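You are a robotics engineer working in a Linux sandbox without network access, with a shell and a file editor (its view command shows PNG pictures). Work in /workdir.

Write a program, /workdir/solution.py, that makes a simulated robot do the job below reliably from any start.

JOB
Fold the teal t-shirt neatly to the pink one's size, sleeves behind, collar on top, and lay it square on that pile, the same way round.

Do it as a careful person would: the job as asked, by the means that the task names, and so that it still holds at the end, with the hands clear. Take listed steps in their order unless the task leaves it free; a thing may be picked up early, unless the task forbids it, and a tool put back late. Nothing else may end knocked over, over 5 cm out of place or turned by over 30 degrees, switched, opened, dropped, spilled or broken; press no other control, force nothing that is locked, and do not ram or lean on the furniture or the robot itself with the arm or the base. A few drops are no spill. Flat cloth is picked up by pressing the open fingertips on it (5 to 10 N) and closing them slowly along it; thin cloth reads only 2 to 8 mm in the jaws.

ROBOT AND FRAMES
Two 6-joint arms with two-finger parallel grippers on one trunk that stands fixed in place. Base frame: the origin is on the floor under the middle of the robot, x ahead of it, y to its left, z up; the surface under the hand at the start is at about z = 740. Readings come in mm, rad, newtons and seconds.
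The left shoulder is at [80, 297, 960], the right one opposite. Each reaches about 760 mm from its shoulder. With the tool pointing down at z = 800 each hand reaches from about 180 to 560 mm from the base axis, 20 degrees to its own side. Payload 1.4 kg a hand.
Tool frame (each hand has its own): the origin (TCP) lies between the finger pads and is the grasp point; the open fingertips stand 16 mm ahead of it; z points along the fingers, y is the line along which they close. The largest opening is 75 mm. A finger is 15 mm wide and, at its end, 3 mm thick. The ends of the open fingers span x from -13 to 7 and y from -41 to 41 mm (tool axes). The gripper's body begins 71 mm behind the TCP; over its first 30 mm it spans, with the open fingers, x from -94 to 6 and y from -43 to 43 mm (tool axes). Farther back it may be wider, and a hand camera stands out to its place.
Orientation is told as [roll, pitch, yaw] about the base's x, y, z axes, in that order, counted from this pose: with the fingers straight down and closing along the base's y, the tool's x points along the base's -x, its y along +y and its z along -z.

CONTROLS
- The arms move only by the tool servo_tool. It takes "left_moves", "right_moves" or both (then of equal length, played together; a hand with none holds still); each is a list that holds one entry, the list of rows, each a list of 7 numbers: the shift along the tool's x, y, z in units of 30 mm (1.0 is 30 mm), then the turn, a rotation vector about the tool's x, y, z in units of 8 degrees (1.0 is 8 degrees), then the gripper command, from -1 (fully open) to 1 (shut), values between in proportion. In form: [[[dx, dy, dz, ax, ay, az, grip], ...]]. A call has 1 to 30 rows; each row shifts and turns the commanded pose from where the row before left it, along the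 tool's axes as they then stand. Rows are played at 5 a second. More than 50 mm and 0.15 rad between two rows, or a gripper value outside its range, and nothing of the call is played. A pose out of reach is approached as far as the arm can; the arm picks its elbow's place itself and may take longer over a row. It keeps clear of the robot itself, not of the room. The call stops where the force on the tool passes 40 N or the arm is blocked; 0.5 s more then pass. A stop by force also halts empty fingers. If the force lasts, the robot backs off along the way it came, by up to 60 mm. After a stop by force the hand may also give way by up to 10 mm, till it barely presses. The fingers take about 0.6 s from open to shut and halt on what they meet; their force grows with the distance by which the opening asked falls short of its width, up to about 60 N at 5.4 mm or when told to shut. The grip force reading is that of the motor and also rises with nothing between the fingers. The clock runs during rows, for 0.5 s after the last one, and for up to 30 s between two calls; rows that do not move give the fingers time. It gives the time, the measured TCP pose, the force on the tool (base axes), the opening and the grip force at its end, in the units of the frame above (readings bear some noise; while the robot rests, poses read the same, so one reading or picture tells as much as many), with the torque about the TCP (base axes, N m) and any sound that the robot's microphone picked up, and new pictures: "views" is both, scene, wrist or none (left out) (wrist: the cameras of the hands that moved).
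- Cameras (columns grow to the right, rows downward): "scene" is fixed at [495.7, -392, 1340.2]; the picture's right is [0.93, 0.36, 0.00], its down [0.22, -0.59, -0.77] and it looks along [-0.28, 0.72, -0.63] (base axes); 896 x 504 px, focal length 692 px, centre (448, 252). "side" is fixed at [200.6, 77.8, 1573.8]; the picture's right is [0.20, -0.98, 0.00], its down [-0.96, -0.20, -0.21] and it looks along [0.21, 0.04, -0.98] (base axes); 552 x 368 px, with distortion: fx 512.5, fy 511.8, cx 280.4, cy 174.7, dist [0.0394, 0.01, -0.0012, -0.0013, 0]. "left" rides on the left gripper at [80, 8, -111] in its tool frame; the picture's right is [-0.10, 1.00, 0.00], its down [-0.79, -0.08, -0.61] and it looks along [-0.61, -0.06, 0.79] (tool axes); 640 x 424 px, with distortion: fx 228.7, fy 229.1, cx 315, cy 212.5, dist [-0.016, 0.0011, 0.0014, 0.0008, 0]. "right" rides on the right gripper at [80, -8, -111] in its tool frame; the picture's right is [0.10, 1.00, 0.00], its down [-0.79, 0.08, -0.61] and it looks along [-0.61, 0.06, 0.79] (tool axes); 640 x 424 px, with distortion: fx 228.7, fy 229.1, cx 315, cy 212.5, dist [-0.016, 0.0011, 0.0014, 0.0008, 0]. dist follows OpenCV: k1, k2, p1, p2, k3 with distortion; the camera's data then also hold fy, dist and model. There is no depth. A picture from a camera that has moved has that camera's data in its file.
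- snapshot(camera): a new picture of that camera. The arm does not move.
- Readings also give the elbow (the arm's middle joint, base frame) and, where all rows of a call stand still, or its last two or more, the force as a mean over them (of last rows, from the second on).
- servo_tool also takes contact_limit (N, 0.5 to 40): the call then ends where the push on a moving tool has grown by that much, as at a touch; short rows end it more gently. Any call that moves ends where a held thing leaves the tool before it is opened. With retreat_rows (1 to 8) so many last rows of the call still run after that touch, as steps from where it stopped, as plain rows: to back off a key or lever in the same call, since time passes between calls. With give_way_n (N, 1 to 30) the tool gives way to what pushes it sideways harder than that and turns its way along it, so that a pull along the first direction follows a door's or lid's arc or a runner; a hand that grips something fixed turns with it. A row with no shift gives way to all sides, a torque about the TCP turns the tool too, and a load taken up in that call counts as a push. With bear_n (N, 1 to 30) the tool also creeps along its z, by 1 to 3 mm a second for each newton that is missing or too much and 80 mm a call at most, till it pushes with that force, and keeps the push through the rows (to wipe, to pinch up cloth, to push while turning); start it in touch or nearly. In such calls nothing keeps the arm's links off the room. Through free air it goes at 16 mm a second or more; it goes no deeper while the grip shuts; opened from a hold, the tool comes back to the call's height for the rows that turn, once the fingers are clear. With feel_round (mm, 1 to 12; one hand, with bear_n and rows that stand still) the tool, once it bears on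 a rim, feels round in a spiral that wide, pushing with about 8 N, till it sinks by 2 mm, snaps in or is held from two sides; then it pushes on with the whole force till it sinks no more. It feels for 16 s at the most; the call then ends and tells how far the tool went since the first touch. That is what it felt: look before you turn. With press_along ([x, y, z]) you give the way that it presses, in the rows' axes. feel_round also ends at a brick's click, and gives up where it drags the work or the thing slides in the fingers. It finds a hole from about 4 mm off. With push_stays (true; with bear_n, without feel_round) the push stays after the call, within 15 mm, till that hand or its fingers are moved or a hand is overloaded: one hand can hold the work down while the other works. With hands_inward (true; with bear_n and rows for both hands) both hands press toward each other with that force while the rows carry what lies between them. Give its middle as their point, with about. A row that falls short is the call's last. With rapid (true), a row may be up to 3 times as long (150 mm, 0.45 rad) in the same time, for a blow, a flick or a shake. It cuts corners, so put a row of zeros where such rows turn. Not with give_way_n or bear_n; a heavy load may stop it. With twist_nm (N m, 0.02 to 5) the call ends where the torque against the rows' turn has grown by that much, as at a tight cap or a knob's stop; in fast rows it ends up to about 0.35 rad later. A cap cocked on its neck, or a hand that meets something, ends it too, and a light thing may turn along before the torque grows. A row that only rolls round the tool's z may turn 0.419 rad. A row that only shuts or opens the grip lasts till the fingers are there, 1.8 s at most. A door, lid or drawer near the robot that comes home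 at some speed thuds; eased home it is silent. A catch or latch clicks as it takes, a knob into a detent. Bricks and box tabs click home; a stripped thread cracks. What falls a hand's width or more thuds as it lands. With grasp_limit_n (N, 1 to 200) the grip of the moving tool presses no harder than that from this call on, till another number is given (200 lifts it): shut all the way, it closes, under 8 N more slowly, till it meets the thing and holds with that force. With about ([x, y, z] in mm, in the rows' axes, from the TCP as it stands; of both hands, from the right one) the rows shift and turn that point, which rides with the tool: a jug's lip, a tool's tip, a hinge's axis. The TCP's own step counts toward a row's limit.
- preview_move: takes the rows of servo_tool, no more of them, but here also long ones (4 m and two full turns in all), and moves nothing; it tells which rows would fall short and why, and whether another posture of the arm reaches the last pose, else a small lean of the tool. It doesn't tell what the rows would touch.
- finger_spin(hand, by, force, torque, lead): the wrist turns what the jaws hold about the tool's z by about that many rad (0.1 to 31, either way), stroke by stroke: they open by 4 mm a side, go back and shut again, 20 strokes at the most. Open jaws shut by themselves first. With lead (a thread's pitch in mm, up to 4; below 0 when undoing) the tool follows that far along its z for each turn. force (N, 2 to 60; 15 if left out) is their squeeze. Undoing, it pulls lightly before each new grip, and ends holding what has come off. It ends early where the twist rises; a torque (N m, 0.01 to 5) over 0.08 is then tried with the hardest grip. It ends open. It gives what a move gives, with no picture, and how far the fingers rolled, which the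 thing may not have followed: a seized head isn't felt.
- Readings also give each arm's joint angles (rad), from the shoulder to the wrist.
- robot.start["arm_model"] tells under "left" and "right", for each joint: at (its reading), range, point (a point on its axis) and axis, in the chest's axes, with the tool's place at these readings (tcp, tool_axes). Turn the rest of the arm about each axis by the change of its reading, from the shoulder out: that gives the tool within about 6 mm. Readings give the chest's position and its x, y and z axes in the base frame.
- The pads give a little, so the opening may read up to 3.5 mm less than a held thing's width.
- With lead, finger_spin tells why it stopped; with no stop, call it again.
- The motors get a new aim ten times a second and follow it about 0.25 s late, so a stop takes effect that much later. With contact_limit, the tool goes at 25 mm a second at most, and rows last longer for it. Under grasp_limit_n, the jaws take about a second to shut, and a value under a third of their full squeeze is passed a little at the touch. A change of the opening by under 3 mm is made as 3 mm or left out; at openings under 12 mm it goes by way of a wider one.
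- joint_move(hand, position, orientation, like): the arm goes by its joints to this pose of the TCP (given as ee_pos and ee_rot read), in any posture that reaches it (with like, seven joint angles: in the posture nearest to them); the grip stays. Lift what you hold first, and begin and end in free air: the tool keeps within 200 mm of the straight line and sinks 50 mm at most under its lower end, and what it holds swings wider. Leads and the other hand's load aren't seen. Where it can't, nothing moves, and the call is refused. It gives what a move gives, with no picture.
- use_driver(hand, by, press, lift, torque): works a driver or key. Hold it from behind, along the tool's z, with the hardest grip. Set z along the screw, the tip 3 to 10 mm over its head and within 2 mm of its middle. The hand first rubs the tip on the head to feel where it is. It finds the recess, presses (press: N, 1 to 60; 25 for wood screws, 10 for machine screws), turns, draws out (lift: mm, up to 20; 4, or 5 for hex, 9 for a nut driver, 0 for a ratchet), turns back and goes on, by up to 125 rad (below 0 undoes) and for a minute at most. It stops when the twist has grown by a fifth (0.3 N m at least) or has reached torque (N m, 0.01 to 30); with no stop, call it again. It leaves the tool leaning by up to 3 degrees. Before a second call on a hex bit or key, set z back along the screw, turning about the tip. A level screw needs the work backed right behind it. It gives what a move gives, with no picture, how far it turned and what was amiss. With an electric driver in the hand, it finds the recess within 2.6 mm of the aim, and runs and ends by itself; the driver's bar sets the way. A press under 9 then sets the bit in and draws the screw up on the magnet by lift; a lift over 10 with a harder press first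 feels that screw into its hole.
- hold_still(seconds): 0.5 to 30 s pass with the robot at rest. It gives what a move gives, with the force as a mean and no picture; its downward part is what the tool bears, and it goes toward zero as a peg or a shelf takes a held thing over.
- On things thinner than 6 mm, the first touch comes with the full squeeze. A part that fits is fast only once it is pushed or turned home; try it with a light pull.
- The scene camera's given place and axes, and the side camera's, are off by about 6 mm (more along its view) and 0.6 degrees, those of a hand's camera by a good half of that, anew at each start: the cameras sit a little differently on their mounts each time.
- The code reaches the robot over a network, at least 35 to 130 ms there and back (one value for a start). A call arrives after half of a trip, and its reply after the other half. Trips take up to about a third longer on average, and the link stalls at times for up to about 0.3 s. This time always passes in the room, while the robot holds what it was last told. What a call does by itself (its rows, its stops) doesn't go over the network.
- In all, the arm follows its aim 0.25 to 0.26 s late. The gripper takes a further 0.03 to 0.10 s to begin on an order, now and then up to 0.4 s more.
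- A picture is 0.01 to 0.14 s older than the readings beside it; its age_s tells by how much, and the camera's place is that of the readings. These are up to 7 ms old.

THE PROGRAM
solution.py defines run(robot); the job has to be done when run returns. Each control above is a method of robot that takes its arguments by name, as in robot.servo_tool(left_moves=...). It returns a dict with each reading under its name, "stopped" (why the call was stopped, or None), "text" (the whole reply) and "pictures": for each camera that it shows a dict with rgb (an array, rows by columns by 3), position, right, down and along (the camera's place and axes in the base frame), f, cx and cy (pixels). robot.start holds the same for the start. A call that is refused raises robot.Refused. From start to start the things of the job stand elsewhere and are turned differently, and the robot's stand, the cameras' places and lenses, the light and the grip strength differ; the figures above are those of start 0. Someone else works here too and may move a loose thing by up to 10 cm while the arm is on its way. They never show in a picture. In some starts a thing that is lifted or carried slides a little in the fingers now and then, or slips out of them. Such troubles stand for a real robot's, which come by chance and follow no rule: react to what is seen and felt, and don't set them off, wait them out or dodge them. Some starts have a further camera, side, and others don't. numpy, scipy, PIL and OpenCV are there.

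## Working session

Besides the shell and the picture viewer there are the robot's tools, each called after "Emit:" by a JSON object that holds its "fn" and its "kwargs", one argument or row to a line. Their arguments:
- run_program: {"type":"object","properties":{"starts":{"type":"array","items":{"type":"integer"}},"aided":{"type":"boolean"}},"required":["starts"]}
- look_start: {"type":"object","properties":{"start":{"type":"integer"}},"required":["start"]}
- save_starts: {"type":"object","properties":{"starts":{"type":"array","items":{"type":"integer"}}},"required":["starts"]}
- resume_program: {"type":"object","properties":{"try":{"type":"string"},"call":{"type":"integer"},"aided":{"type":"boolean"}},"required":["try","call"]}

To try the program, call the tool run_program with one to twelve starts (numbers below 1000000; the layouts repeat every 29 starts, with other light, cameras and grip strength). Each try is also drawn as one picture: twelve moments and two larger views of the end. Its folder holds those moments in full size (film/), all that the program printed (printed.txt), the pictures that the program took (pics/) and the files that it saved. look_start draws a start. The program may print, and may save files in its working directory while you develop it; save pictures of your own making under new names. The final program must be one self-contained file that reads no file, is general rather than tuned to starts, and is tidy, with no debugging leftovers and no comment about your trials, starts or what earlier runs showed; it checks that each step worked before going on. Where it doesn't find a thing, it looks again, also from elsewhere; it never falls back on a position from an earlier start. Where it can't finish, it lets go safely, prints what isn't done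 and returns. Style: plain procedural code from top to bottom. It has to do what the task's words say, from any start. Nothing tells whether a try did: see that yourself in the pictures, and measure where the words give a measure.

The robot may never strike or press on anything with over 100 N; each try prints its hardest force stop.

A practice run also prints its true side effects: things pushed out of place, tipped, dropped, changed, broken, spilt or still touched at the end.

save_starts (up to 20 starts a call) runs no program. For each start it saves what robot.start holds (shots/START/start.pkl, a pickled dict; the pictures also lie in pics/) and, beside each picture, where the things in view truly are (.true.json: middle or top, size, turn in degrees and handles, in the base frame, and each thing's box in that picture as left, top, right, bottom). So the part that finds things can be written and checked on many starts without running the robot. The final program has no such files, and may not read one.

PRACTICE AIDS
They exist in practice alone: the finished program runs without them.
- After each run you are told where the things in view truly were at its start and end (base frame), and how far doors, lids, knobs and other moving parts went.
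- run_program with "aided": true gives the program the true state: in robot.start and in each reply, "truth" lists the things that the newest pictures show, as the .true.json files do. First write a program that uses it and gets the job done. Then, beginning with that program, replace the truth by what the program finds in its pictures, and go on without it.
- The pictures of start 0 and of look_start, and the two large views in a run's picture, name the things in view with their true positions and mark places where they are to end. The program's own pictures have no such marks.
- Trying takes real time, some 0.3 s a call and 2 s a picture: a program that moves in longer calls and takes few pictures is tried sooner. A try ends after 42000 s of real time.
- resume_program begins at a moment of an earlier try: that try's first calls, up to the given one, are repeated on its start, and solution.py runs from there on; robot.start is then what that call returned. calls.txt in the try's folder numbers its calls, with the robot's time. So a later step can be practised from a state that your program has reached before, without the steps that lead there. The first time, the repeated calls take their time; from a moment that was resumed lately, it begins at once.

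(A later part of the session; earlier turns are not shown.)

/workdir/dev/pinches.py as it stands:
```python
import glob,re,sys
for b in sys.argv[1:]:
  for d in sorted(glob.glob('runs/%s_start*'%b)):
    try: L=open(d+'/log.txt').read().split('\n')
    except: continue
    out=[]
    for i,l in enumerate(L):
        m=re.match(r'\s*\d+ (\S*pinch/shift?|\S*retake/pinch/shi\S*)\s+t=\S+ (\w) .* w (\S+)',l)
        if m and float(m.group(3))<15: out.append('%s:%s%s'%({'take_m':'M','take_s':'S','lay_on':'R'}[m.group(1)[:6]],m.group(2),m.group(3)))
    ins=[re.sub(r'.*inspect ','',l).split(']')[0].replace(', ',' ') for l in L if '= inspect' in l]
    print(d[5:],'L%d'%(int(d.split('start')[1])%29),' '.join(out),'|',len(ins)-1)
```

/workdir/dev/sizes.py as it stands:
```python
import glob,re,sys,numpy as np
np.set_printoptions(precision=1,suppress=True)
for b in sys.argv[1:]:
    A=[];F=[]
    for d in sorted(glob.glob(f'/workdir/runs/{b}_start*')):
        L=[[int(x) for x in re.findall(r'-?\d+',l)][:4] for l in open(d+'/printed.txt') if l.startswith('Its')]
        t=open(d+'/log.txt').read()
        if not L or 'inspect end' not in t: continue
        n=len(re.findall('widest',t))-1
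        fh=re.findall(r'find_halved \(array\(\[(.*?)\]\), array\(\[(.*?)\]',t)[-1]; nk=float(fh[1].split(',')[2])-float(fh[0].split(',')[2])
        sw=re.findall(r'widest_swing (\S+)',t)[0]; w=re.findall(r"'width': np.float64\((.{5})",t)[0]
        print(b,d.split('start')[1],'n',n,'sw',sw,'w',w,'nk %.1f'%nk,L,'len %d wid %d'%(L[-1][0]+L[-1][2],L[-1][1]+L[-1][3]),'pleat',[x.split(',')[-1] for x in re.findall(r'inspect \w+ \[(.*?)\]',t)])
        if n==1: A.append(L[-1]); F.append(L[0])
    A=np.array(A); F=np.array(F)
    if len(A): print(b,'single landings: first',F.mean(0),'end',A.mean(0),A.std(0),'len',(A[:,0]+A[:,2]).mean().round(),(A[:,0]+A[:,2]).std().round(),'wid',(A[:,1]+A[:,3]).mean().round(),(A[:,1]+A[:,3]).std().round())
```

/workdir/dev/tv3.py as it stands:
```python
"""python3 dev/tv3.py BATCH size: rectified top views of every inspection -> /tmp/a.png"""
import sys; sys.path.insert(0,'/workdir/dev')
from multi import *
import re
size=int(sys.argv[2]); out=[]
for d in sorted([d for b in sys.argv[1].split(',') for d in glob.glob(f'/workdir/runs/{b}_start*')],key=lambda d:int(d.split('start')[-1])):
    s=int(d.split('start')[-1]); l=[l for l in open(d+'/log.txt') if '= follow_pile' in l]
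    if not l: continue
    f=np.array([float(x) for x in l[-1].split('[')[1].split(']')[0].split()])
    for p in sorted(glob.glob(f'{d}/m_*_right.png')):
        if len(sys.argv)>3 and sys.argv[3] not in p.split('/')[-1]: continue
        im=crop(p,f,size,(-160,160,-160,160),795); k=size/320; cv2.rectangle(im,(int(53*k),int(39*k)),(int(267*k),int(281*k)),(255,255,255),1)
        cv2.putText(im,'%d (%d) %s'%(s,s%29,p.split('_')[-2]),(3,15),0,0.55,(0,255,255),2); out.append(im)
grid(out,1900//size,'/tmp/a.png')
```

View /tmp/a.png

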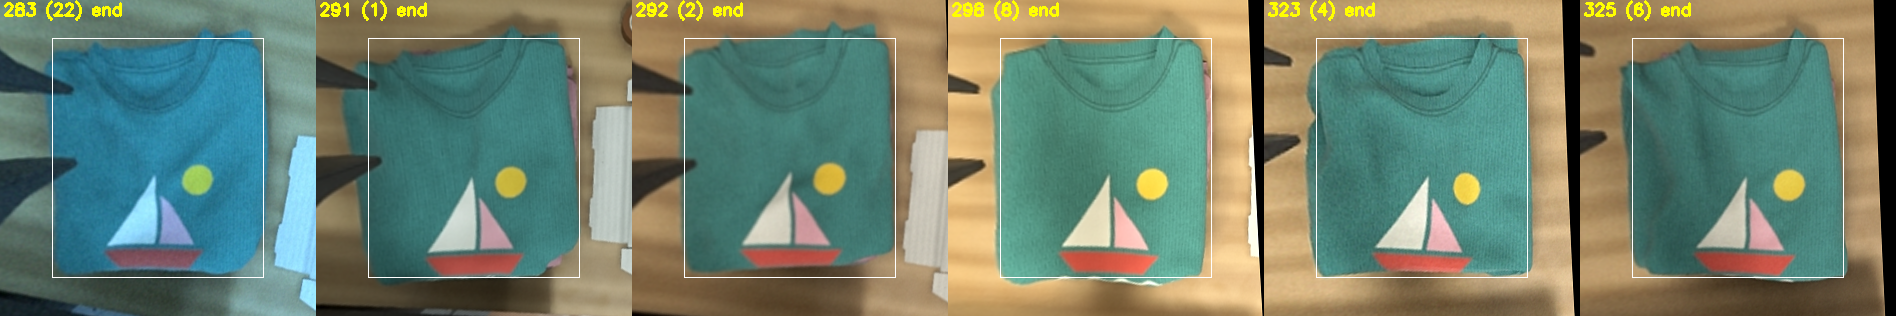

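Emit:
{"fn": "run_program", "kwargs": {
  "starts": [301,302,303,304,305,306,307,308,309,310,311,312],
  "aided": false
}}

```text
start 301: the program ran to its end; ended at 188 s after 106 calls; force stops 0; side effects: none; picture: runs/049_start301/film.png
truly, at the start (base frame, mm): teal t-shirt middle [462.0, 153.0, 742.0], its own corners (two of the hem, then the upper outer ends) [[204.0, 337.0, 742.0], [201.0, -27.0, 743.0], [586.0, -123.0, 743.0], [591.0, 426.0, 743.0]], the middle of its top edge [686.0, 151.0, 742.0], 100% lying open; folded pink t-shirt middle [379.0, -293.0, 771.0], turned -88.0 degrees; folded grey t-shirt middle [377.0, -288.0, 750.0], turned -90.0 degrees
truly, at the end (base frame, mm): teal t-shirt middle [366.0, -295.0, 794.0], its own corners (two of the hem, then the upper outer ends) [[477.0, -258.0, 783.0], [432.0, -278.0, 783.0], [393.0, -248.0, 782.0], [402.0, -291.0, 788.0]], the middle of its top edge [487.0, -277.0, 788.0], 30% lying open; folded pink t-shirt middle [379.0, -293.0, 771.0], turned -88.0 degrees; folded grey t-shirt middle [377.0, -288.0, 750.0], turned -90.0 degrees
truly, parts that move: white card box right front ear turns from 90 (shut) to 0 (open) degrees: 0 at the start, 0 to 0 on the way, 0 at the end; white card box inner wall turns from 90 (shut) to 0 (open) degrees: 0 at the start, 0 to 0 on the way, 0 at the end; white card box wall top turns from 90 (shut) to 0 (open) degrees: 0 at the start, 0 to 0 on the way, 0 at the end; white card box front wall turns from 90 (shut) to 0 (open) degrees: -0 at the start, -0 to -0 on the way, -0 at the end; white card box right side turns from 90 (shut) to 0 (open) degrees: 0 at the start, 0 to 0 on the way, 0 at the end; white card box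 left front ear turns from 90 (shut) to 0 (open) degrees: 0 at the start, 0 to 0 on the way, 0 at the end; white card box left side turns from 90 (shut) to 0 (open) degrees: 0 at the start, 0 to 0 on the way, 0 at the end; white card box back wall turns from 90 (shut) to 0 (open) degrees: -0 at the start, -0 to -0 on the way, -0 at the end
Its far, left, near and right edges lie 4, 6, 5 and -5 mm beyond those of the pink shirt.
Its far, left, near and right edges lie 4, 8, 9 and 0 mm beyond those of the pink shirt.
Done: the teal t-shirt lies folded on the pile.

start 302: the program ran to its end; ended at 182 s after 110 calls; force stops 0; side effects: none; picture: runs/049_start302/film.png
truly, at the start (base frame, mm): teal t-shirt middle [447.0, 95.0, 742.0], its own corners (two of the hem, then the upper outer ends) [[187.0, 277.0, 742.0], [187.0, -87.0, 743.0], [574.0, -180.0, 743.0], [574.0, 369.0, 743.0]], the middle of its top edge [671.0, 95.0, 742.0], 100% lying open; folded pink t-shirt middle [310.0, -290.0, 771.0], turned -90.0 degrees; folded grey t-shirt middle [307.0, -287.0, 750.0], turned -93.0 degrees
truly, at the end (base frame, mm): teal t-shirt middle [310.0, -282.0, 793.0], its own corners (two of the hem, then the upper outer ends) [[414.0, -229.0, 783.0], [433.0, -323.0, 782.0], [339.0, -228.0, 782.0], [359.0, -282.0, 787.0]], the middle of its top edge [423.0, -280.0, 789.0], 28% lying open; folded pink t-shirt middle [310.0, -290.0, 771.0], turned -90.0 degrees; folded grey t-shirt middle [307.0, -287.0, 750.0], turned -93.0 degrees
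truly, parts that move: white card box inner wall turns from 90 (shut) to 0 (open) degrees: 0 at the start, 0 to 0 on the way, 0 at the end; white card box wall top turns from 90 (shut) to 0 (open) degrees: 0 at the start, 0 to 0 on the way, 0 at the end; white card box front wall turns from 90 (shut) to 0 (open) degrees: -0 at the start, -0 to -0 on the way, -0 at the end; white card box left front ear turns from 90 (shut) to 0 (open) degrees: 0 at the start, 0 to 0 on the way, 0 at the end; white card box left side turns from 90 (shut) to 0 (open) degrees: 0 at the start, 0 to 0 on the way, 0 at the end; white card box left back ear turns from 90 (shut) to 0 (open) degrees: 0 at the start, 0 to 0 on the way, 0 at the end; white card box back wall turns from 90 (shut) to 0 (open) degrees: -0 at the start, -0 to -0 on the way, -0 at the end; white card box right front ear turns from 90 (shut) to 0 (open) degrees: 0 at the start, 0 to 0 on the way, 0 at the end
Its far, left, near and right edges lie 16, 9, -1 and -2 mm beyond those of the pink shirt.
Its far, left, near and right edges lie 16, 14, 1 and -2 mm beyond those of the pink shirt.
Done: the teal t-shirt lies folded on the pile.

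start 303: the program ran to its end; ended at 178 s after 106 calls; force stops 0; side effects: none; picture: runs/049_start303/film.png
truly, at the start (base frame, mm): teal t-shirt middle [473.0, 185.0, 742.0], its own corners (two of the hem, then the upper outer ends) [[210.0, 363.0, 742.0], [217.0, -2.0, 743.0], [605.0, -87.0, 743.0], [595.0, 461.0, 743.0]], the middle of its top edge [697.0, 189.0, 742.0], 100% lying open; folded pink t-shirt middle [500.0, -288.0, 771.0], turned -84.0 degrees; folded grey t-shirt middle [500.0, -281.0, 750.0], turned -86.0 degrees
truly, at the end (base frame, mm): teal t-shirt middle [489.0, -282.0, 794.0], its own corners (two of the hem, then the upper outer ends) [[592.0, -216.0, 783.0], [592.0, -269.0, 783.0], [493.0, -228.0, 783.0], [524.0, -274.0, 788.0]], the middle of its top edge [609.0, -271.0, 790.0], 27% lying open; folded pink t-shirt middle [500.0, -288.0, 771.0], turned -84.0 degrees; folded grey t-shirt middle [500.0, -281.0, 750.0], turned -86.0 degrees; white card box inner wall middle [363.0, -438.0, 741.0], turned to 0.0 degrees (shut 90.0, open 0.0)
truly, parts that move: white card box inner wall turns from 90 (shut) to 0 (open) degrees: 0 at the start, 0 to 0 on the way, 0 at the end; white card box right front ear turns from 90 (shut) to 0 (open) degrees: 0 at the start, 0 to 0 on the way, 0 at the end; white card box wall top turns from 90 (shut) to 0 (open) degrees: 0 at the start, 0 to 0 on the way, 0 at the end; white card box front wall turns from 90 (shut) to 0 (open) degrees: -0 at the start, -0 to -0 on the way, -0 at the end; white card box right side turns from 90 (shut) to 0 (open) degrees: 0 at the start, 0 to 0 on the way, 0 at the end; white card box left front ear turns from 90 (shut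) to 0 (open) degrees: 0 at the start, 0 to 0 on the way, 0 at the end; white card box right back ear turns from 90 (shut) to 0 (open) degrees: 0 at the start, 0 to 0 on the way, 0 at the end; white card box left side turns from 90 (shut) to 0 (open) degrees: 0 at the start, 0 to 0 on the way, 0 at the end
Its far, left, near and right edges lie 14, -14, 3 and -1 mm beyond those of the pink shirt.
Its far, left, near and right edges lie 17, -9, 2 and 0 mm beyond those of the pink shirt.
Done: the teal t-shirt lies folded on the pile.

start 304: the program ran to its end; ended at 184 s after 106 calls; force stops 0; side effects: none; picture: runs/049_start304/film.png
truly, at the start (base frame, mm): teal t-shirt middle [472.0, 151.0, 742.0], its own corners (two of the hem, then the upper outer ends) [[218.0, 340.0, 742.0], [207.0, -24.0, 743.0], [591.0, -127.0, 743.0], [607.0, 421.0, 743.0]], the middle of its top edge [696.0, 144.0, 742.0], 100% lying open; folded pink t-shirt middle [374.0, -306.0, 771.0], turned -81.0 degrees; folded grey t-shirt middle [374.0, -296.0, 750.0], turned -83.0 degrees
truly, at the end (base frame, mm): teal t-shirt middle [363.0, -303.0, 793.0], its own corners (two of the hem, then the upper outer ends) [[464.0, -229.0, 783.0], [486.0, -304.0, 783.0], [379.0, -259.0, 782.0], [390.0, -308.0, 786.0]], the middle of its top edge [476.0, -277.0, 788.0], 29% lying open; folded pink t-shirt middle [374.0, -306.0, 771.0], turned -81.0 degrees; folded grey t-shirt middle [374.0, -296.0, 750.0], turned -83.0 degrees
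truly, parts that move: white card box inner wall turns from 90 (shut) to 0 (open) degrees: 0 at the start, 0 to 0 on the way, 0 at the end; white card box wall top turns from 90 (shut) to 0 (open) degrees: 0 at the start, 0 to 0 on the way, 0 at the end; white card box right front ear turns from 90 (shut) to 0 (open) degrees: 0 at the start, 0 to 0 on the way, 0 at the end; white card box front wall turns from 90 (shut) to 0 (open) degrees: -0 at the start, -0 to -0 on the way, -0 at the end; white card box left front ear turns from 90 (shut) to 0 (open) degrees: 0 at the start, 0 to 0 on the way, 0 at the end; white card box right side turns from 90 (shut) to 0 (open) degrees: 0 at the start, 0 to 0 on the way, 0 at the end; white card box left side turns from 90 (shut) to 0 (open) degrees: 0 at the start, 0 to 0 on the way, 0 at the end; white card box left back ear turns from 90 (shut) to 0 (open) degrees: 0 at the start, 0 to 0 on the way, 0 at the end
Its far, left, near and right edges lie 16, 4, 2 and 0 mm beyond those of the pink shirt.
Its far, left, near and right edges lie 14, 5, 0 and 2 mm beyond those of the pink shirt.
Done: the teal t-shirt lies folded on the pile.

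start 305: the program ran to its end; ended at 180 s after 106 calls; force stops 0; side effects: none; picture: runs/049_start305/film.png
truly, at the start (base frame, mm): teal t-shirt middle [434.0, 184.0, 742.0], its own corners (two of the hem, then the upper outer ends) [[174.0, 366.0, 742.0], [175.0, 1.0, 743.0], [561.0, -90.0, 743.0], [561.0, 458.0, 743.0]], the middle of its top edge [658.0, 184.0, 742.0], 100% lying open; folded pink t-shirt middle [359.0, -287.0, 771.0], turned -97.0 degrees; folded grey t-shirt middle [356.0, -289.0, 750.0], turned -99.0 degrees
truly, at the end (base frame, mm): teal t-shirt middle [345.0, -275.0, 793.0], its own corners (two of the hem, then the upper outer ends) [[463.0, -231.0, 783.0], [462.0, -307.0, 783.0], [372.0, -227.0, 782.0], [388.0, -290.0, 791.0]], the middle of its top edge [460.0, -291.0, 796.0], 27% lying open; folded pink t-shirt middle [359.0, -287.0, 771.0], turned -97.0 degrees; folded grey t-shirt middle [356.0, -289.0, 750.0], turned -99.0 degrees; white card box inner wall middle [313.0, -438.0, 741.0], turned to 0.0 degrees (shut 90.0, open 0.0)
truly, parts that move: white card box inner wall turns from 90 (shut) to 0 (open) degrees: 0 at the start, 0 to 0 on the way, 0 at the end; white card box wall top turns from 90 (shut) to 0 (open) degrees: 0 at the start, 0 to 0 on the way, 0 at the end; white card box right front ear turns from 90 (shut) to 0 (open) degrees: 0 at the start, 0 to 0 on the way, 0 at the end; white card box front wall turns from 90 (shut) to 0 (open) degrees: -0 at the start, -0 to -0 on the way, -0 at the end; white card box right side turns from 90 (shut) to 0 (open) degrees: 0 at the start, 0 to 0 on the way, 0 at the end; white card box left front ear turns from 90 (shut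) to 0 (open) degrees: 0 at the start, 0 to 0 on the way, 0 at the end; white card box left side turns from 90 (shut) to 0 (open) degrees: 0 at the start, 0 to 0 on the way, 0 at the end; white card box back wall turns from 90 (shut) to 0 (open) degrees: -0 at the start, -0 to -0 on the way, -0 at the end
Its far, left, near and right edges lie 5, -3, 7 and 0 mm beyond those of the pink shirt.
Its far, left, near and right edges lie 2, 3, 9 and -3 mm beyond those of the pink shirt.
Done: the teal t-shirt lies folded on the pile.

start 306: the program ran to its end; ended at 182 s after 108 calls; force stops 0; side effects: none; picture: runs/049_start306/film.png
truly, at the start (base frame, mm): teal t-shirt middle [480.0, 117.0, 742.0], its own corners (two of the hem, then the upper outer ends) [[220.0, 299.0, 742.0], [221.0, -66.0, 743.0], [607.0, -157.0, 743.0], [606.0, 391.0, 743.0]], the middle of its top edge [704.0, 117.0, 742.0], 100% lying open; folded pink t-shirt middle [312.0, -311.0, 771.0], turned -90.0 degrees; folded grey t-shirt middle [309.0, -309.0, 750.0], turned -93.0 degrees
truly, at the end (base frame, mm): teal t-shirt middle [311.0, -305.0, 794.0], its own corners (two of the hem, then the upper outer ends) [[416.0, -258.0, 783.0], [430.0, -345.0, 782.0], [337.0, -256.0, 782.0], [337.0, -299.0, 787.0]], the middle of its top edge [428.0, -302.0, 797.0], 28% lying open; folded pink t-shirt middle [312.0, -311.0, 771.0], turned -90.0 degrees; folded grey t-shirt middle [309.0, -309.0, 750.0], turned -93.0 degrees
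truly, parts that move: white card box inner wall turns from 90 (shut) to 0 (open) degrees: 0 at the start, 0 to 0 on the way, 0 at the end; white card box wall top turns from 90 (shut) to 0 (open) degrees: 0 at the start, 0 to 0 on the way, 0 at the end; white card box right front ear turns from 90 (shut) to 0 (open) degrees: 0 at the start, 0 to 0 on the way, 0 at the end; white card box front wall turns from 90 (shut) to 0 (open) degrees: -0 at the start, -0 to -0 on the way, -0 at the end; white card box left front ear turns from 90 (shut) to 0 (open) degrees: 0 at the start, 0 to 0 on the way, 0 at the end; white card box right side turns from 90 (shut) to 0 (open) degrees: 0 at the start, 0 to 0 on the way, 0 at the end; white card box left side turns from 90 (shut) to 0 (open) degrees: 0 at the start, 0 to 0 on the way, 0 at the end; white card box right back ear turns from 90 (shut) to 0 (open) degrees: 0 at the start, 0 to 0 on the way, 0 at the end
Its far, left, near and right edges lie 18, -2, -3 and -3 mm beyond those of the pink shirt.
Its far, left, near and right edges lie 16, 4, -4 and -2 mm beyond those of the pink shirt.
Done: the teal t-shirt lies folded on the pile.

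start 307: the program ran to its end; ended at 259 s after 150 calls; force stops 0; side effects: none; picture: runs/049_start307/film.png
truly, at the start (base frame, mm): teal t-shirt middle [473.0, 132.0, 742.0], its own corners (two of the hem, then the upper outer ends) [[218.0, 320.0, 742.0], [209.0, -45.0, 743.0], [594.0, -145.0, 743.0], [606.0, 403.0, 743.0]], the middle of its top edge [697.0, 127.0, 742.0], 100% lying open; folded pink t-shirt middle [433.0, -314.0, 771.0], turned -101.0 degrees; folded grey t-shirt middle [431.0, -316.0, 750.0], turned -104.0 degrees
truly, at the end (base frame, mm): teal t-shirt middle [432.0, -311.0, 793.0], its own corners (two of the hem, then the upper outer ends) [[556.0, -257.0, 783.0], [534.0, -364.0, 783.0], [453.0, -267.0, 782.0], [499.0, -293.0, 782.0]], the middle of its top edge [543.0, -330.0, 790.0], 29% lying open; folded pink t-shirt middle [433.0, -314.0, 771.0], turned -101.0 degrees; folded grey t-shirt middle [431.0, -316.0, 750.0], turned -104.0 degrees
truly, parts that move: white card box inner wall turns from 90 (shut) to 0 (open) degrees: 0 at the start, 0 to 0 on the way, 0 at the end; white card box wall top turns from 90 (shut) to 0 (open) degrees: 0 at the start, 0 to 0 on the way, 0 at the end; white card box right front ear turns from 90 (shut) to 0 (open) degrees: 0 at the start, 0 to 0 on the way, 0 at the end; white card box front wall turns from 90 (shut) to 0 (open) degrees: -0 at the start, -0 to -0 on the way, -0 at the end; white card box left front ear turns from 90 (shut) to 0 (open) degrees: 0 at the start, 0 to 0 on the way, 0 at the end; white card box left side turns from 90 (shut) to 0 (open) degrees: 0 at the start, 0 to 0 on the way, 0 at the end; white card box back wall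 turns from 90 (shut) to 0 (open) degrees: -0 at the start, -0 to -0 on the way, -0 at the end; white card box left back ear turns from 90 (shut) to 0 (open) degrees: 0 at the start, 0 to 0 on the way, 0 at the end
Its far, left, near and right edges lie 11, 4, -7 and -13 mm beyond those of the pink shirt.
Its far, left, near and right edges lie 23, 4, -10 and -9 mm beyond those of the pink shirt.
Its far, left, near and right edges lie 19, 14, -6 and -4 mm beyond those of the pink shirt.
Its far, left, near and right edges lie 20, 13, -8 and 0 mm beyond those of the pink shirt.
Done: the teal t-shirt lies folded on the pile.

start 308: the program ran to its end; ended at 190 s after 106 calls; force stops 0; side effects: none; picture: runs/049_start308/film.png
truly, at the start (base frame, mm): teal t-shirt middle [489.0, 184.0, 742.0], its own corners (two of the hem, then the upper outer ends) [[245.0, 387.0, 742.0], [215.0, 24.0, 743.0], [593.0, -100.0, 743.0], [638.0, 447.0, 743.0]], the middle of its top edge [712.0, 166.0, 742.0], 100% lying open; folded pink t-shirt middle [388.0, -283.0, 771.0], turned -85.0 degrees; folded grey t-shirt middle [389.0, -276.0, 750.0], turned -88.0 degrees; white card box inner wall middle [363.0, -438.0, 741.0], turned to 0.0 degrees (shut 90.0, open 0.0)
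truly, at the end (base frame, mm): teal t-shirt middle [373.0, -281.0, 795.0], its own corners (two of the hem, then the upper outer ends) [[476.0, -202.0, 783.0], [466.0, -262.0, 783.0], [366.0, -228.0, 782.0], [435.0, -251.0, 782.0]], the middle of its top edge [491.0, -276.0, 790.0], 26% lying open; folded pink t-shirt middle [388.0, -283.0, 771.0], turned -85.0 degrees; folded grey t-shirt middle [389.0, -276.0, 750.0], turned -88.0 degrees; white card box inner wall middle [363.0, -438.0, 741.0], turned to 0.0 degrees (shut 90.0, open 0.0)
truly, parts that move: white card box inner wall turns from 90 (shut) to 0 (open) degrees: 0 at the start, 0 to 0 on the way, 0 at the end; white card box right front ear turns from 90 (shut) to 0 (open) degrees: 0 at the start, 0 to 0 on the way, 0 at the end; white card box wall top turns from 90 (shut) to 0 (open) degrees: 0 at the start, 0 to 0 on the way, 0 at the end; white card box front wall turns from 90 (shut) to 0 (open) degrees: -0 at the start, -0 to -0 on the way, -0 at the end; white card box right side turns from 90 (shut) to 0 (open) degrees: 0 at the start, 0 to 0 on the way, 0 at the end; white card box left front ear turns from 90 (shut) to 0 (open) degrees: 0 at the start, 0 to 0 on the way, 0 at the end; white card box left side turns from 90 (shut) to 0 (open) degrees: 0 at the start, 0 to 0 on the way, 0 at the end; white card box back wall turns from 90 (shut) to 0 (open) degrees: -0 at the start, -0 to -0 on the way, -0 at the end
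Its far, left, near and right edges lie 8, 6, 14 and -9 mm beyond those of the pink shirt.
Its far, left, near and right edges lie 5, 2, 11 and -5 mm beyond those of the pink shirt.
Done: the teal t-shirt lies folded on the pile.

start 309: the program ran to its end; ended at 186 s after 106 calls; force stops 0; side effects: none; picture: runs/049_start309/film.png
truly, at the start (base frame, mm): teal t-shirt middle [447.0, 95.0, 742.0], its own corners (two of the hem, then the upper outer ends) [[187.0, 277.0, 742.0], [187.0, -87.0, 743.0], [574.0, -180.0, 743.0], [574.0, 369.0, 743.0]], the middle of its top edge [671.0, 95.0, 742.0], 100% lying open; folded pink t-shirt middle [335.0, -276.0, 771.0], turned -100.0 degrees; folded grey t-shirt middle [333.0, -279.0, 750.0], turned -102.0 degrees
truly, at the end (base frame, mm): teal t-shirt middle [332.0, -269.0, 793.0], its own corners (two of the hem, then the upper outer ends) [[452.0, -217.0, 783.0], [443.0, -305.0, 783.0], [358.0, -217.0, 782.0], [370.0, -290.0, 796.0]], the middle of its top edge [444.0, -290.0, 794.0], 28% lying open; folded pink t-shirt middle [334.0, -276.0, 771.0], turned -100.0 degrees; folded grey t-shirt middle [333.0, -279.0, 750.0], turned -102.0 degrees
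truly, parts that move: white card box inner wall turns from 90 (shut) to 0 (open) degrees: 0 at the start, 0 to 0 on the way, 0 at the end; white card box wall top turns from 90 (shut) to 0 (open) degrees: 0 at the start, 0 to 0 on the way, 0 at the end; white card box right front ear turns from 90 (shut) to 0 (open) degrees: 0 at the start, 0 to 0 on the way, 0 at the end; white card box front wall turns from 90 (shut) to 0 (open) degrees: -0 at the start, -0 to -0 on the way, -0 at the end; white card box left front ear turns from 90 (shut) to 0 (open) degrees: 0 at the start, 0 to 0 on the way, 0 at the end; white card box left side turns from 90 (shut) to 0 (open) degrees: 0 at the start, 0 to 0 on the way, 0 at the end; white card box left back ear turns from 90 (shut) to 0 (open) degrees: 0 at the start, 0 to 0 on the way, 0 at the end; white card box back wall turns from 90 (shut) to 0 (open) degrees: -0 at the start, -0 to -0 on the way, -0 at the end
Its far, left, near and right edges lie 11, 6, -1 and -8 mm beyond those of the pink shirt.
Its far, left, near and right edges lie 11, 11, -1 and -6 mm beyond those of the pink shirt.
Done: the teal t-shirt lies folded on the pile.

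start 310: the program ran to its end; ended at 186 s after 106 calls; force stops 0; side effects: none; picture: runs/049_start310/film.png
truly, at the start (base frame, mm): teal t-shirt middle [487.0, 140.0, 742.0], its own corners (two of the hem, then the upper outer ends) [[233.0, 330.0, 742.0], [222.0, -35.0, 743.0], [606.0, -138.0, 743.0], [622.0, 410.0, 743.0]], the middle of its top edge [711.0, 133.0, 742.0], 100% lying open; folded pink t-shirt middle [441.0, -340.0, 771.0], turned -86.0 degrees; folded grey t-shirt middle [441.0, -334.0, 750.0], turned -89.0 degrees
truly, at the end (base frame, mm): teal t-shirt middle [436.0, -341.0, 795.0], its own corners (two of the hem, then the upper outer ends) [[546.0, -279.0, 783.0], [552.0, -366.0, 783.0], [447.0, -292.0, 782.0], [471.0, -336.0, 787.0]], the middle of its top edge [551.0, -332.0, 787.0], 28% lying open; folded pink t-shirt middle [441.0, -340.0, 771.0], turned -86.0 degrees; folded grey t-shirt middle [441.0, -334.0, 750.0], turned -89.0 degrees
truly, parts that move: white card box inner wall turns from 90 (shut) to 0 (open) degrees: 0 at the start, 0 to 0 on the way, 0 at the end; white card box wall top turns from 90 (shut) to 0 (open) degrees: 0 at the start, 0 to 0 on the way, 0 at the end; white card box front wall turns from 90 (shut) to 0 (open) degrees: -0 at the start, -0 to -0 on the way, -0 at the end; white card box left front ear turns from 90 (shut) to 0 (open) degrees: 0 at the start, 0 to 0 on the way, 0 at the end; white card box left side turns from 90 (shut) to 0 (open) degrees: 0 at the start, 0 to 0 on the way, 0 at the end; white card box back wall turns from 90 (shut) to 0 (open) degrees: -0 at the start, -0 to -0 on the way, -0 at the end; white card box left back ear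 turns from 90 (shut) to 0 (open) degrees: 0 at the start, 0 to 0 on the way, 0 at the end; white card box right front ear turns from 90 (shut) to 0 (open) degrees: 0 at the start, 0 to 0 on the way, 0 at the end
Its far, left, near and right edges lie 12, 0, -3 and -5 mm beyond those of the pink shirt.
Its far, left, near and right edges lie 12, 0, -1 and 0 mm beyond those of the pink shirt.
Done: the teal t-shirt lies folded on the pile.

start 311: the program ran to its end; ended at 185 s after 106 calls; force stops 0; side effects: none; picture: runs/049_start311/film.png
truly, at the start (base frame, mm): teal t-shirt middle [447.0, 95.0, 742.0], its own corners (two of the hem, then the upper outer ends) [[187.0, 277.0, 742.0], [187.0, -87.0, 743.0], [574.0, -180.0, 743.0], [574.0, 369.0, 743.0]], the middle of its top edge [671.0, 95.0, 742.0], 100% lying open; folded pink t-shirt middle [396.0, -340.0, 771.0], turned -78.0 degrees; folded grey t-shirt middle [396.0, -330.0, 750.0], turned -80.0 degrees
truly, at the end (base frame, mm): teal t-shirt middle [395.0, -334.0, 793.0], its own corners (two of the hem, then the upper outer ends) [[495.0, -262.0, 783.0], [520.0, -361.0, 783.0], [412.0, -287.0, 782.0], [426.0, -339.0, 787.0]], the middle of its top edge [506.0, -312.0, 788.0], 29% lying open; folded pink t-shirt middle [396.0, -340.0, 771.0], turned -78.0 degrees; folded grey t-shirt middle [396.0, -330.0, 750.0], turned -80.0 degrees
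truly, parts that move: white card box inner wall turns from 90 (shut) to 0 (open) degrees: 0 at the start, 0 to 0 on the way, 0 at the end; white card box wall top turns from 90 (shut) to 0 (open) degrees: 0 at the start, 0 to 0 on the way, 0 at the end; white card box front wall turns from 90 (shut) to 0 (open) degrees: -0 at the start, -0 to -0 on the way, -0 at the end; white card box left front ear turns from 90 (shut) to 0 (open) degrees: 0 at the start, 0 to 0 on the way, 0 at the end; white card box left side turns from 90 (shut) to 0 (open) degrees: 0 at the start, 0 to 0 on the way, 0 at the end; white card box left back ear turns from 90 (shut) to 0 (open) degrees: 0 at the start, 0 to 0 on the way, 0 at the end; white card box back wall turns from 90 (shut) to 0 (open) degrees: -0 at the start, -0 to -0 on the way, -0 at the end; white card box right front ear turns from 90 (shut) to 0 (open) degrees: 0 at the start, 0 to 0 on the way, 0 at the end
Its far, left, near and right edges lie 20, 3, -6 and -3 mm beyond those of the pink shirt.
Its far, left, near and right edges lie 19, 8, -3 and 0 mm beyond those of the pink shirt.
Done: the teal t-shirt lies folded on the pile.

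start 312: the program ran to its end; ended at 198 s after 106 calls; force stops 0; side effects: none; picture: runs/049_start312/film.png
truly, at the start (base frame, mm): teal t-shirt middle [483.0, 137.0, 742.0], its own corners (two of the hem, then the upper outer ends) [[241.0, 342.0, 742.0], [208.0, -21.0, 743.0], [585.0, -148.0, 742.0], [634.0, 399.0, 742.0]], the middle of its top edge [706.0, 117.0, 742.0], 100% lying open; folded pink t-shirt middle [335.0, -330.0, 771.0], turned -81.0 degrees; folded grey t-shirt middle [335.0, -321.0, 750.0], turned -84.0 degrees
truly, at the end (base frame, mm): teal t-shirt middle [327.0, -330.0, 796.0], its own corners (two of the hem, then the upper outer ends) [[427.0, -276.0, 783.0], [438.0, -352.0, 783.0], [331.0, -284.0, 782.0], [354.0, -318.0, 787.0]], the middle of its top edge [442.0, -312.0, 786.0], 28% lying open; folded pink t-shirt middle [335.0, -330.0, 771.0], turned -81.0 degrees; folded grey t-shirt middle [335.0, -321.0, 750.0], turned -84.0 degrees
truly, parts that move: white card box inner wall turns from 90 (shut) to 0 (open) degrees: 0 at the start, 0 to 0 on the way, 0 at the end; white card box wall top turns from 90 (shut) to 0 (open) degrees: 0 at the start, 0 to 0 on the way, 0 at the end; white card box front wall turns from 90 (shut) to 0 (open) degrees: -0 at the start, -0 to -0 on the way, -0 at the end; white card box left front ear turns from 90 (shut) to 0 (open) degrees: 0 at the start, 0 to 0 on the way, 0 at the end; white card box left side turns from 90 (shut) to 0 (open) degrees: 0 at the start, 0 to 0 on the way, 0 at the end; white card box left back ear turns from 90 (shut) to 0 (open) degrees: 0 at the start, 0 to 0 on the way, 0 at the end; white card box back wall turns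 from 90 (shut) to 0 (open) degrees: -0 at the start, -0 to -0 on the way, -0 at the end; white card box right front ear turns from 90 (shut) to 0 (open) degrees: 0 at the start, 0 to 0 on the way, 0 at the end
Its far, left, near and right edges lie 8, -1, 5 and -8 mm beyond those of the pink shirt.
Its far, left, near and right edges lie 7, 4, 4 and -4 mm beyond those of the pink shirt.
Done: the teal t-shirt lies folded on the pile.
```

```bash
cd /workdir && cp -r src dev/src_049 2>/dev/null; ls; ls src; python3 dev/tv3.py 049 316 end; python3 dev/pinches.py 049; python3 dev/sizes.py 049
```

```text
dev
pics
runs
shots
solution.py
src
start0
summ.py
a_head.py
b_kin.py
c_move.py
d_see.py
e_job.py
049_start301 L11 M:l3.2 M:r3.2 S:l4.0 S:r4.0 | 1
049_start302 L12 M:l3.0 M:r3.2 S:l2.6 S:r6.2 | 1
049_start303 L13 M:l3.6 M:r3.2 S:l2.9 S:r6.8 | 1
049_start304 L14 M:l4.0 M:r3.7 S:l5.5 S:r5.1 | 1
049_start305 L15 M:l3.1 M:r3.4 S:l4.3 S:r4.8 | 1
049_start306 L16 M:l3.6 M:r3.4 S:l2.9 S:r5.5 | 1
049_start307 L17 M:l3.1 M:r3.1 S:l3.5 S:r5.6 R:r6.3 R:r7.0 | 3
049_start308 L18 M:l3.1 M:r3.1 S:l6.0 S:r5.2 | 1
049_start309 L19 M:l3.8 M:r3.0 S:l5.3 S:r5.3 | 1
049_start310 L20 M:l3.2 M:r3.4 S:l3.9 S:r5.2 | 1
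049_start311 L21 M:l3.4 M:r3.8 S:l3.0 S:r4.9 | 1
049_start312 L22 M:l3.2 M:r3.6 S:l4.1 S:r4.5 | 1
049 301 n 1 sw -87.0 w 212.4 nk 1.3 [[4, 6, 5, -5], [4, 8, 9, 0]] len 13 wid 8 pleat [' 0.2', ' 0.15']
049 302 n 1 sw -87.0 w 210.3 nk 1.6 [[16, 9, -1, -2], [16, 14, 1, -2]] len 17 wid 12 pleat [' 0.28', ' 0.16']
049 303 n 1 sw -75.0 w 214.0 nk 2.8 [[14, -14, 3, -1], [17, -9, 2, 0]] len 19 wid -9 pleat [' 0.55', ' 0.58']
049 304 n 1 sw -87.0 w 212.5 nk 1.4 [[16, 4, 2, 0], [14, 5, 0, 2]] len 14 wid 7 pleat [' 0.13', ' 0.15']
049 305 n 1 sw -87.0 w 211.1 nk 3.7 [[5, -3, 7, 0], [2, 3, 9, -3]] len 11 wid 0 pleat [' 0.26', ' 0.1']
049 306 n 1 sw -83.0 w 210.3 nk 2.1 [[18, -2, -3, -3], [16, 4, -4, -2]] len 12 wid 2 pleat [' 0.13', ' 0.14']
049 307 n 3 sw -87.0 w 213.7 nk 2.4 [[11, 4, -7, -13], [23, 4, -10, -9], [19, 14, -6, -4], [20, 13, -8, 0]] len 12 wid 13 pleat [' 3.03', ' 2.5', ' 0.13', ' 0.15']
049 308 n 1 sw -87.0 w 212.0 nk 2.8 [[8, 6, 14, -9], [5, 2, 11, -5]] len 16 wid -3 pleat [' 0.15', ' 0.15']
049 309 n 1 sw -87.0 w 212.0 nk 2.6 [[11, 6, -1, -8], [11, 11, -1, -6]] len 10 wid 5 pleat [' 0.49', ' 0.22']
049 310 n 1 sw -61.0 w 213.1 nk 1.4 [[12, 0, -3, -5], [12, 0, -1, 0]] len 11 wid 0 pleat [' 0.36', ' 0.19']
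049 311 n 1 sw -75.0 w 215.8 nk 1.1 [[20, 3, -6, -3], [19, 8, -3, 0]] len 16 wid 8 pleat [' 0.11', ' 0.09']
049 312 n 1 sw -53.0 w 214.1 nk 0.6 [[8, -1, 5, -8], [7, 4, 4, -4]] len 11 wid 0 pleat [' 0.1', ' 0.12']
049 single landings: first [12.   1.3  2.  -4. ] end [11.2  4.5  2.5 -1.8] [5.6 5.8 4.9 2.4] len 14.0 3.0 wid 3.0 6.0
```

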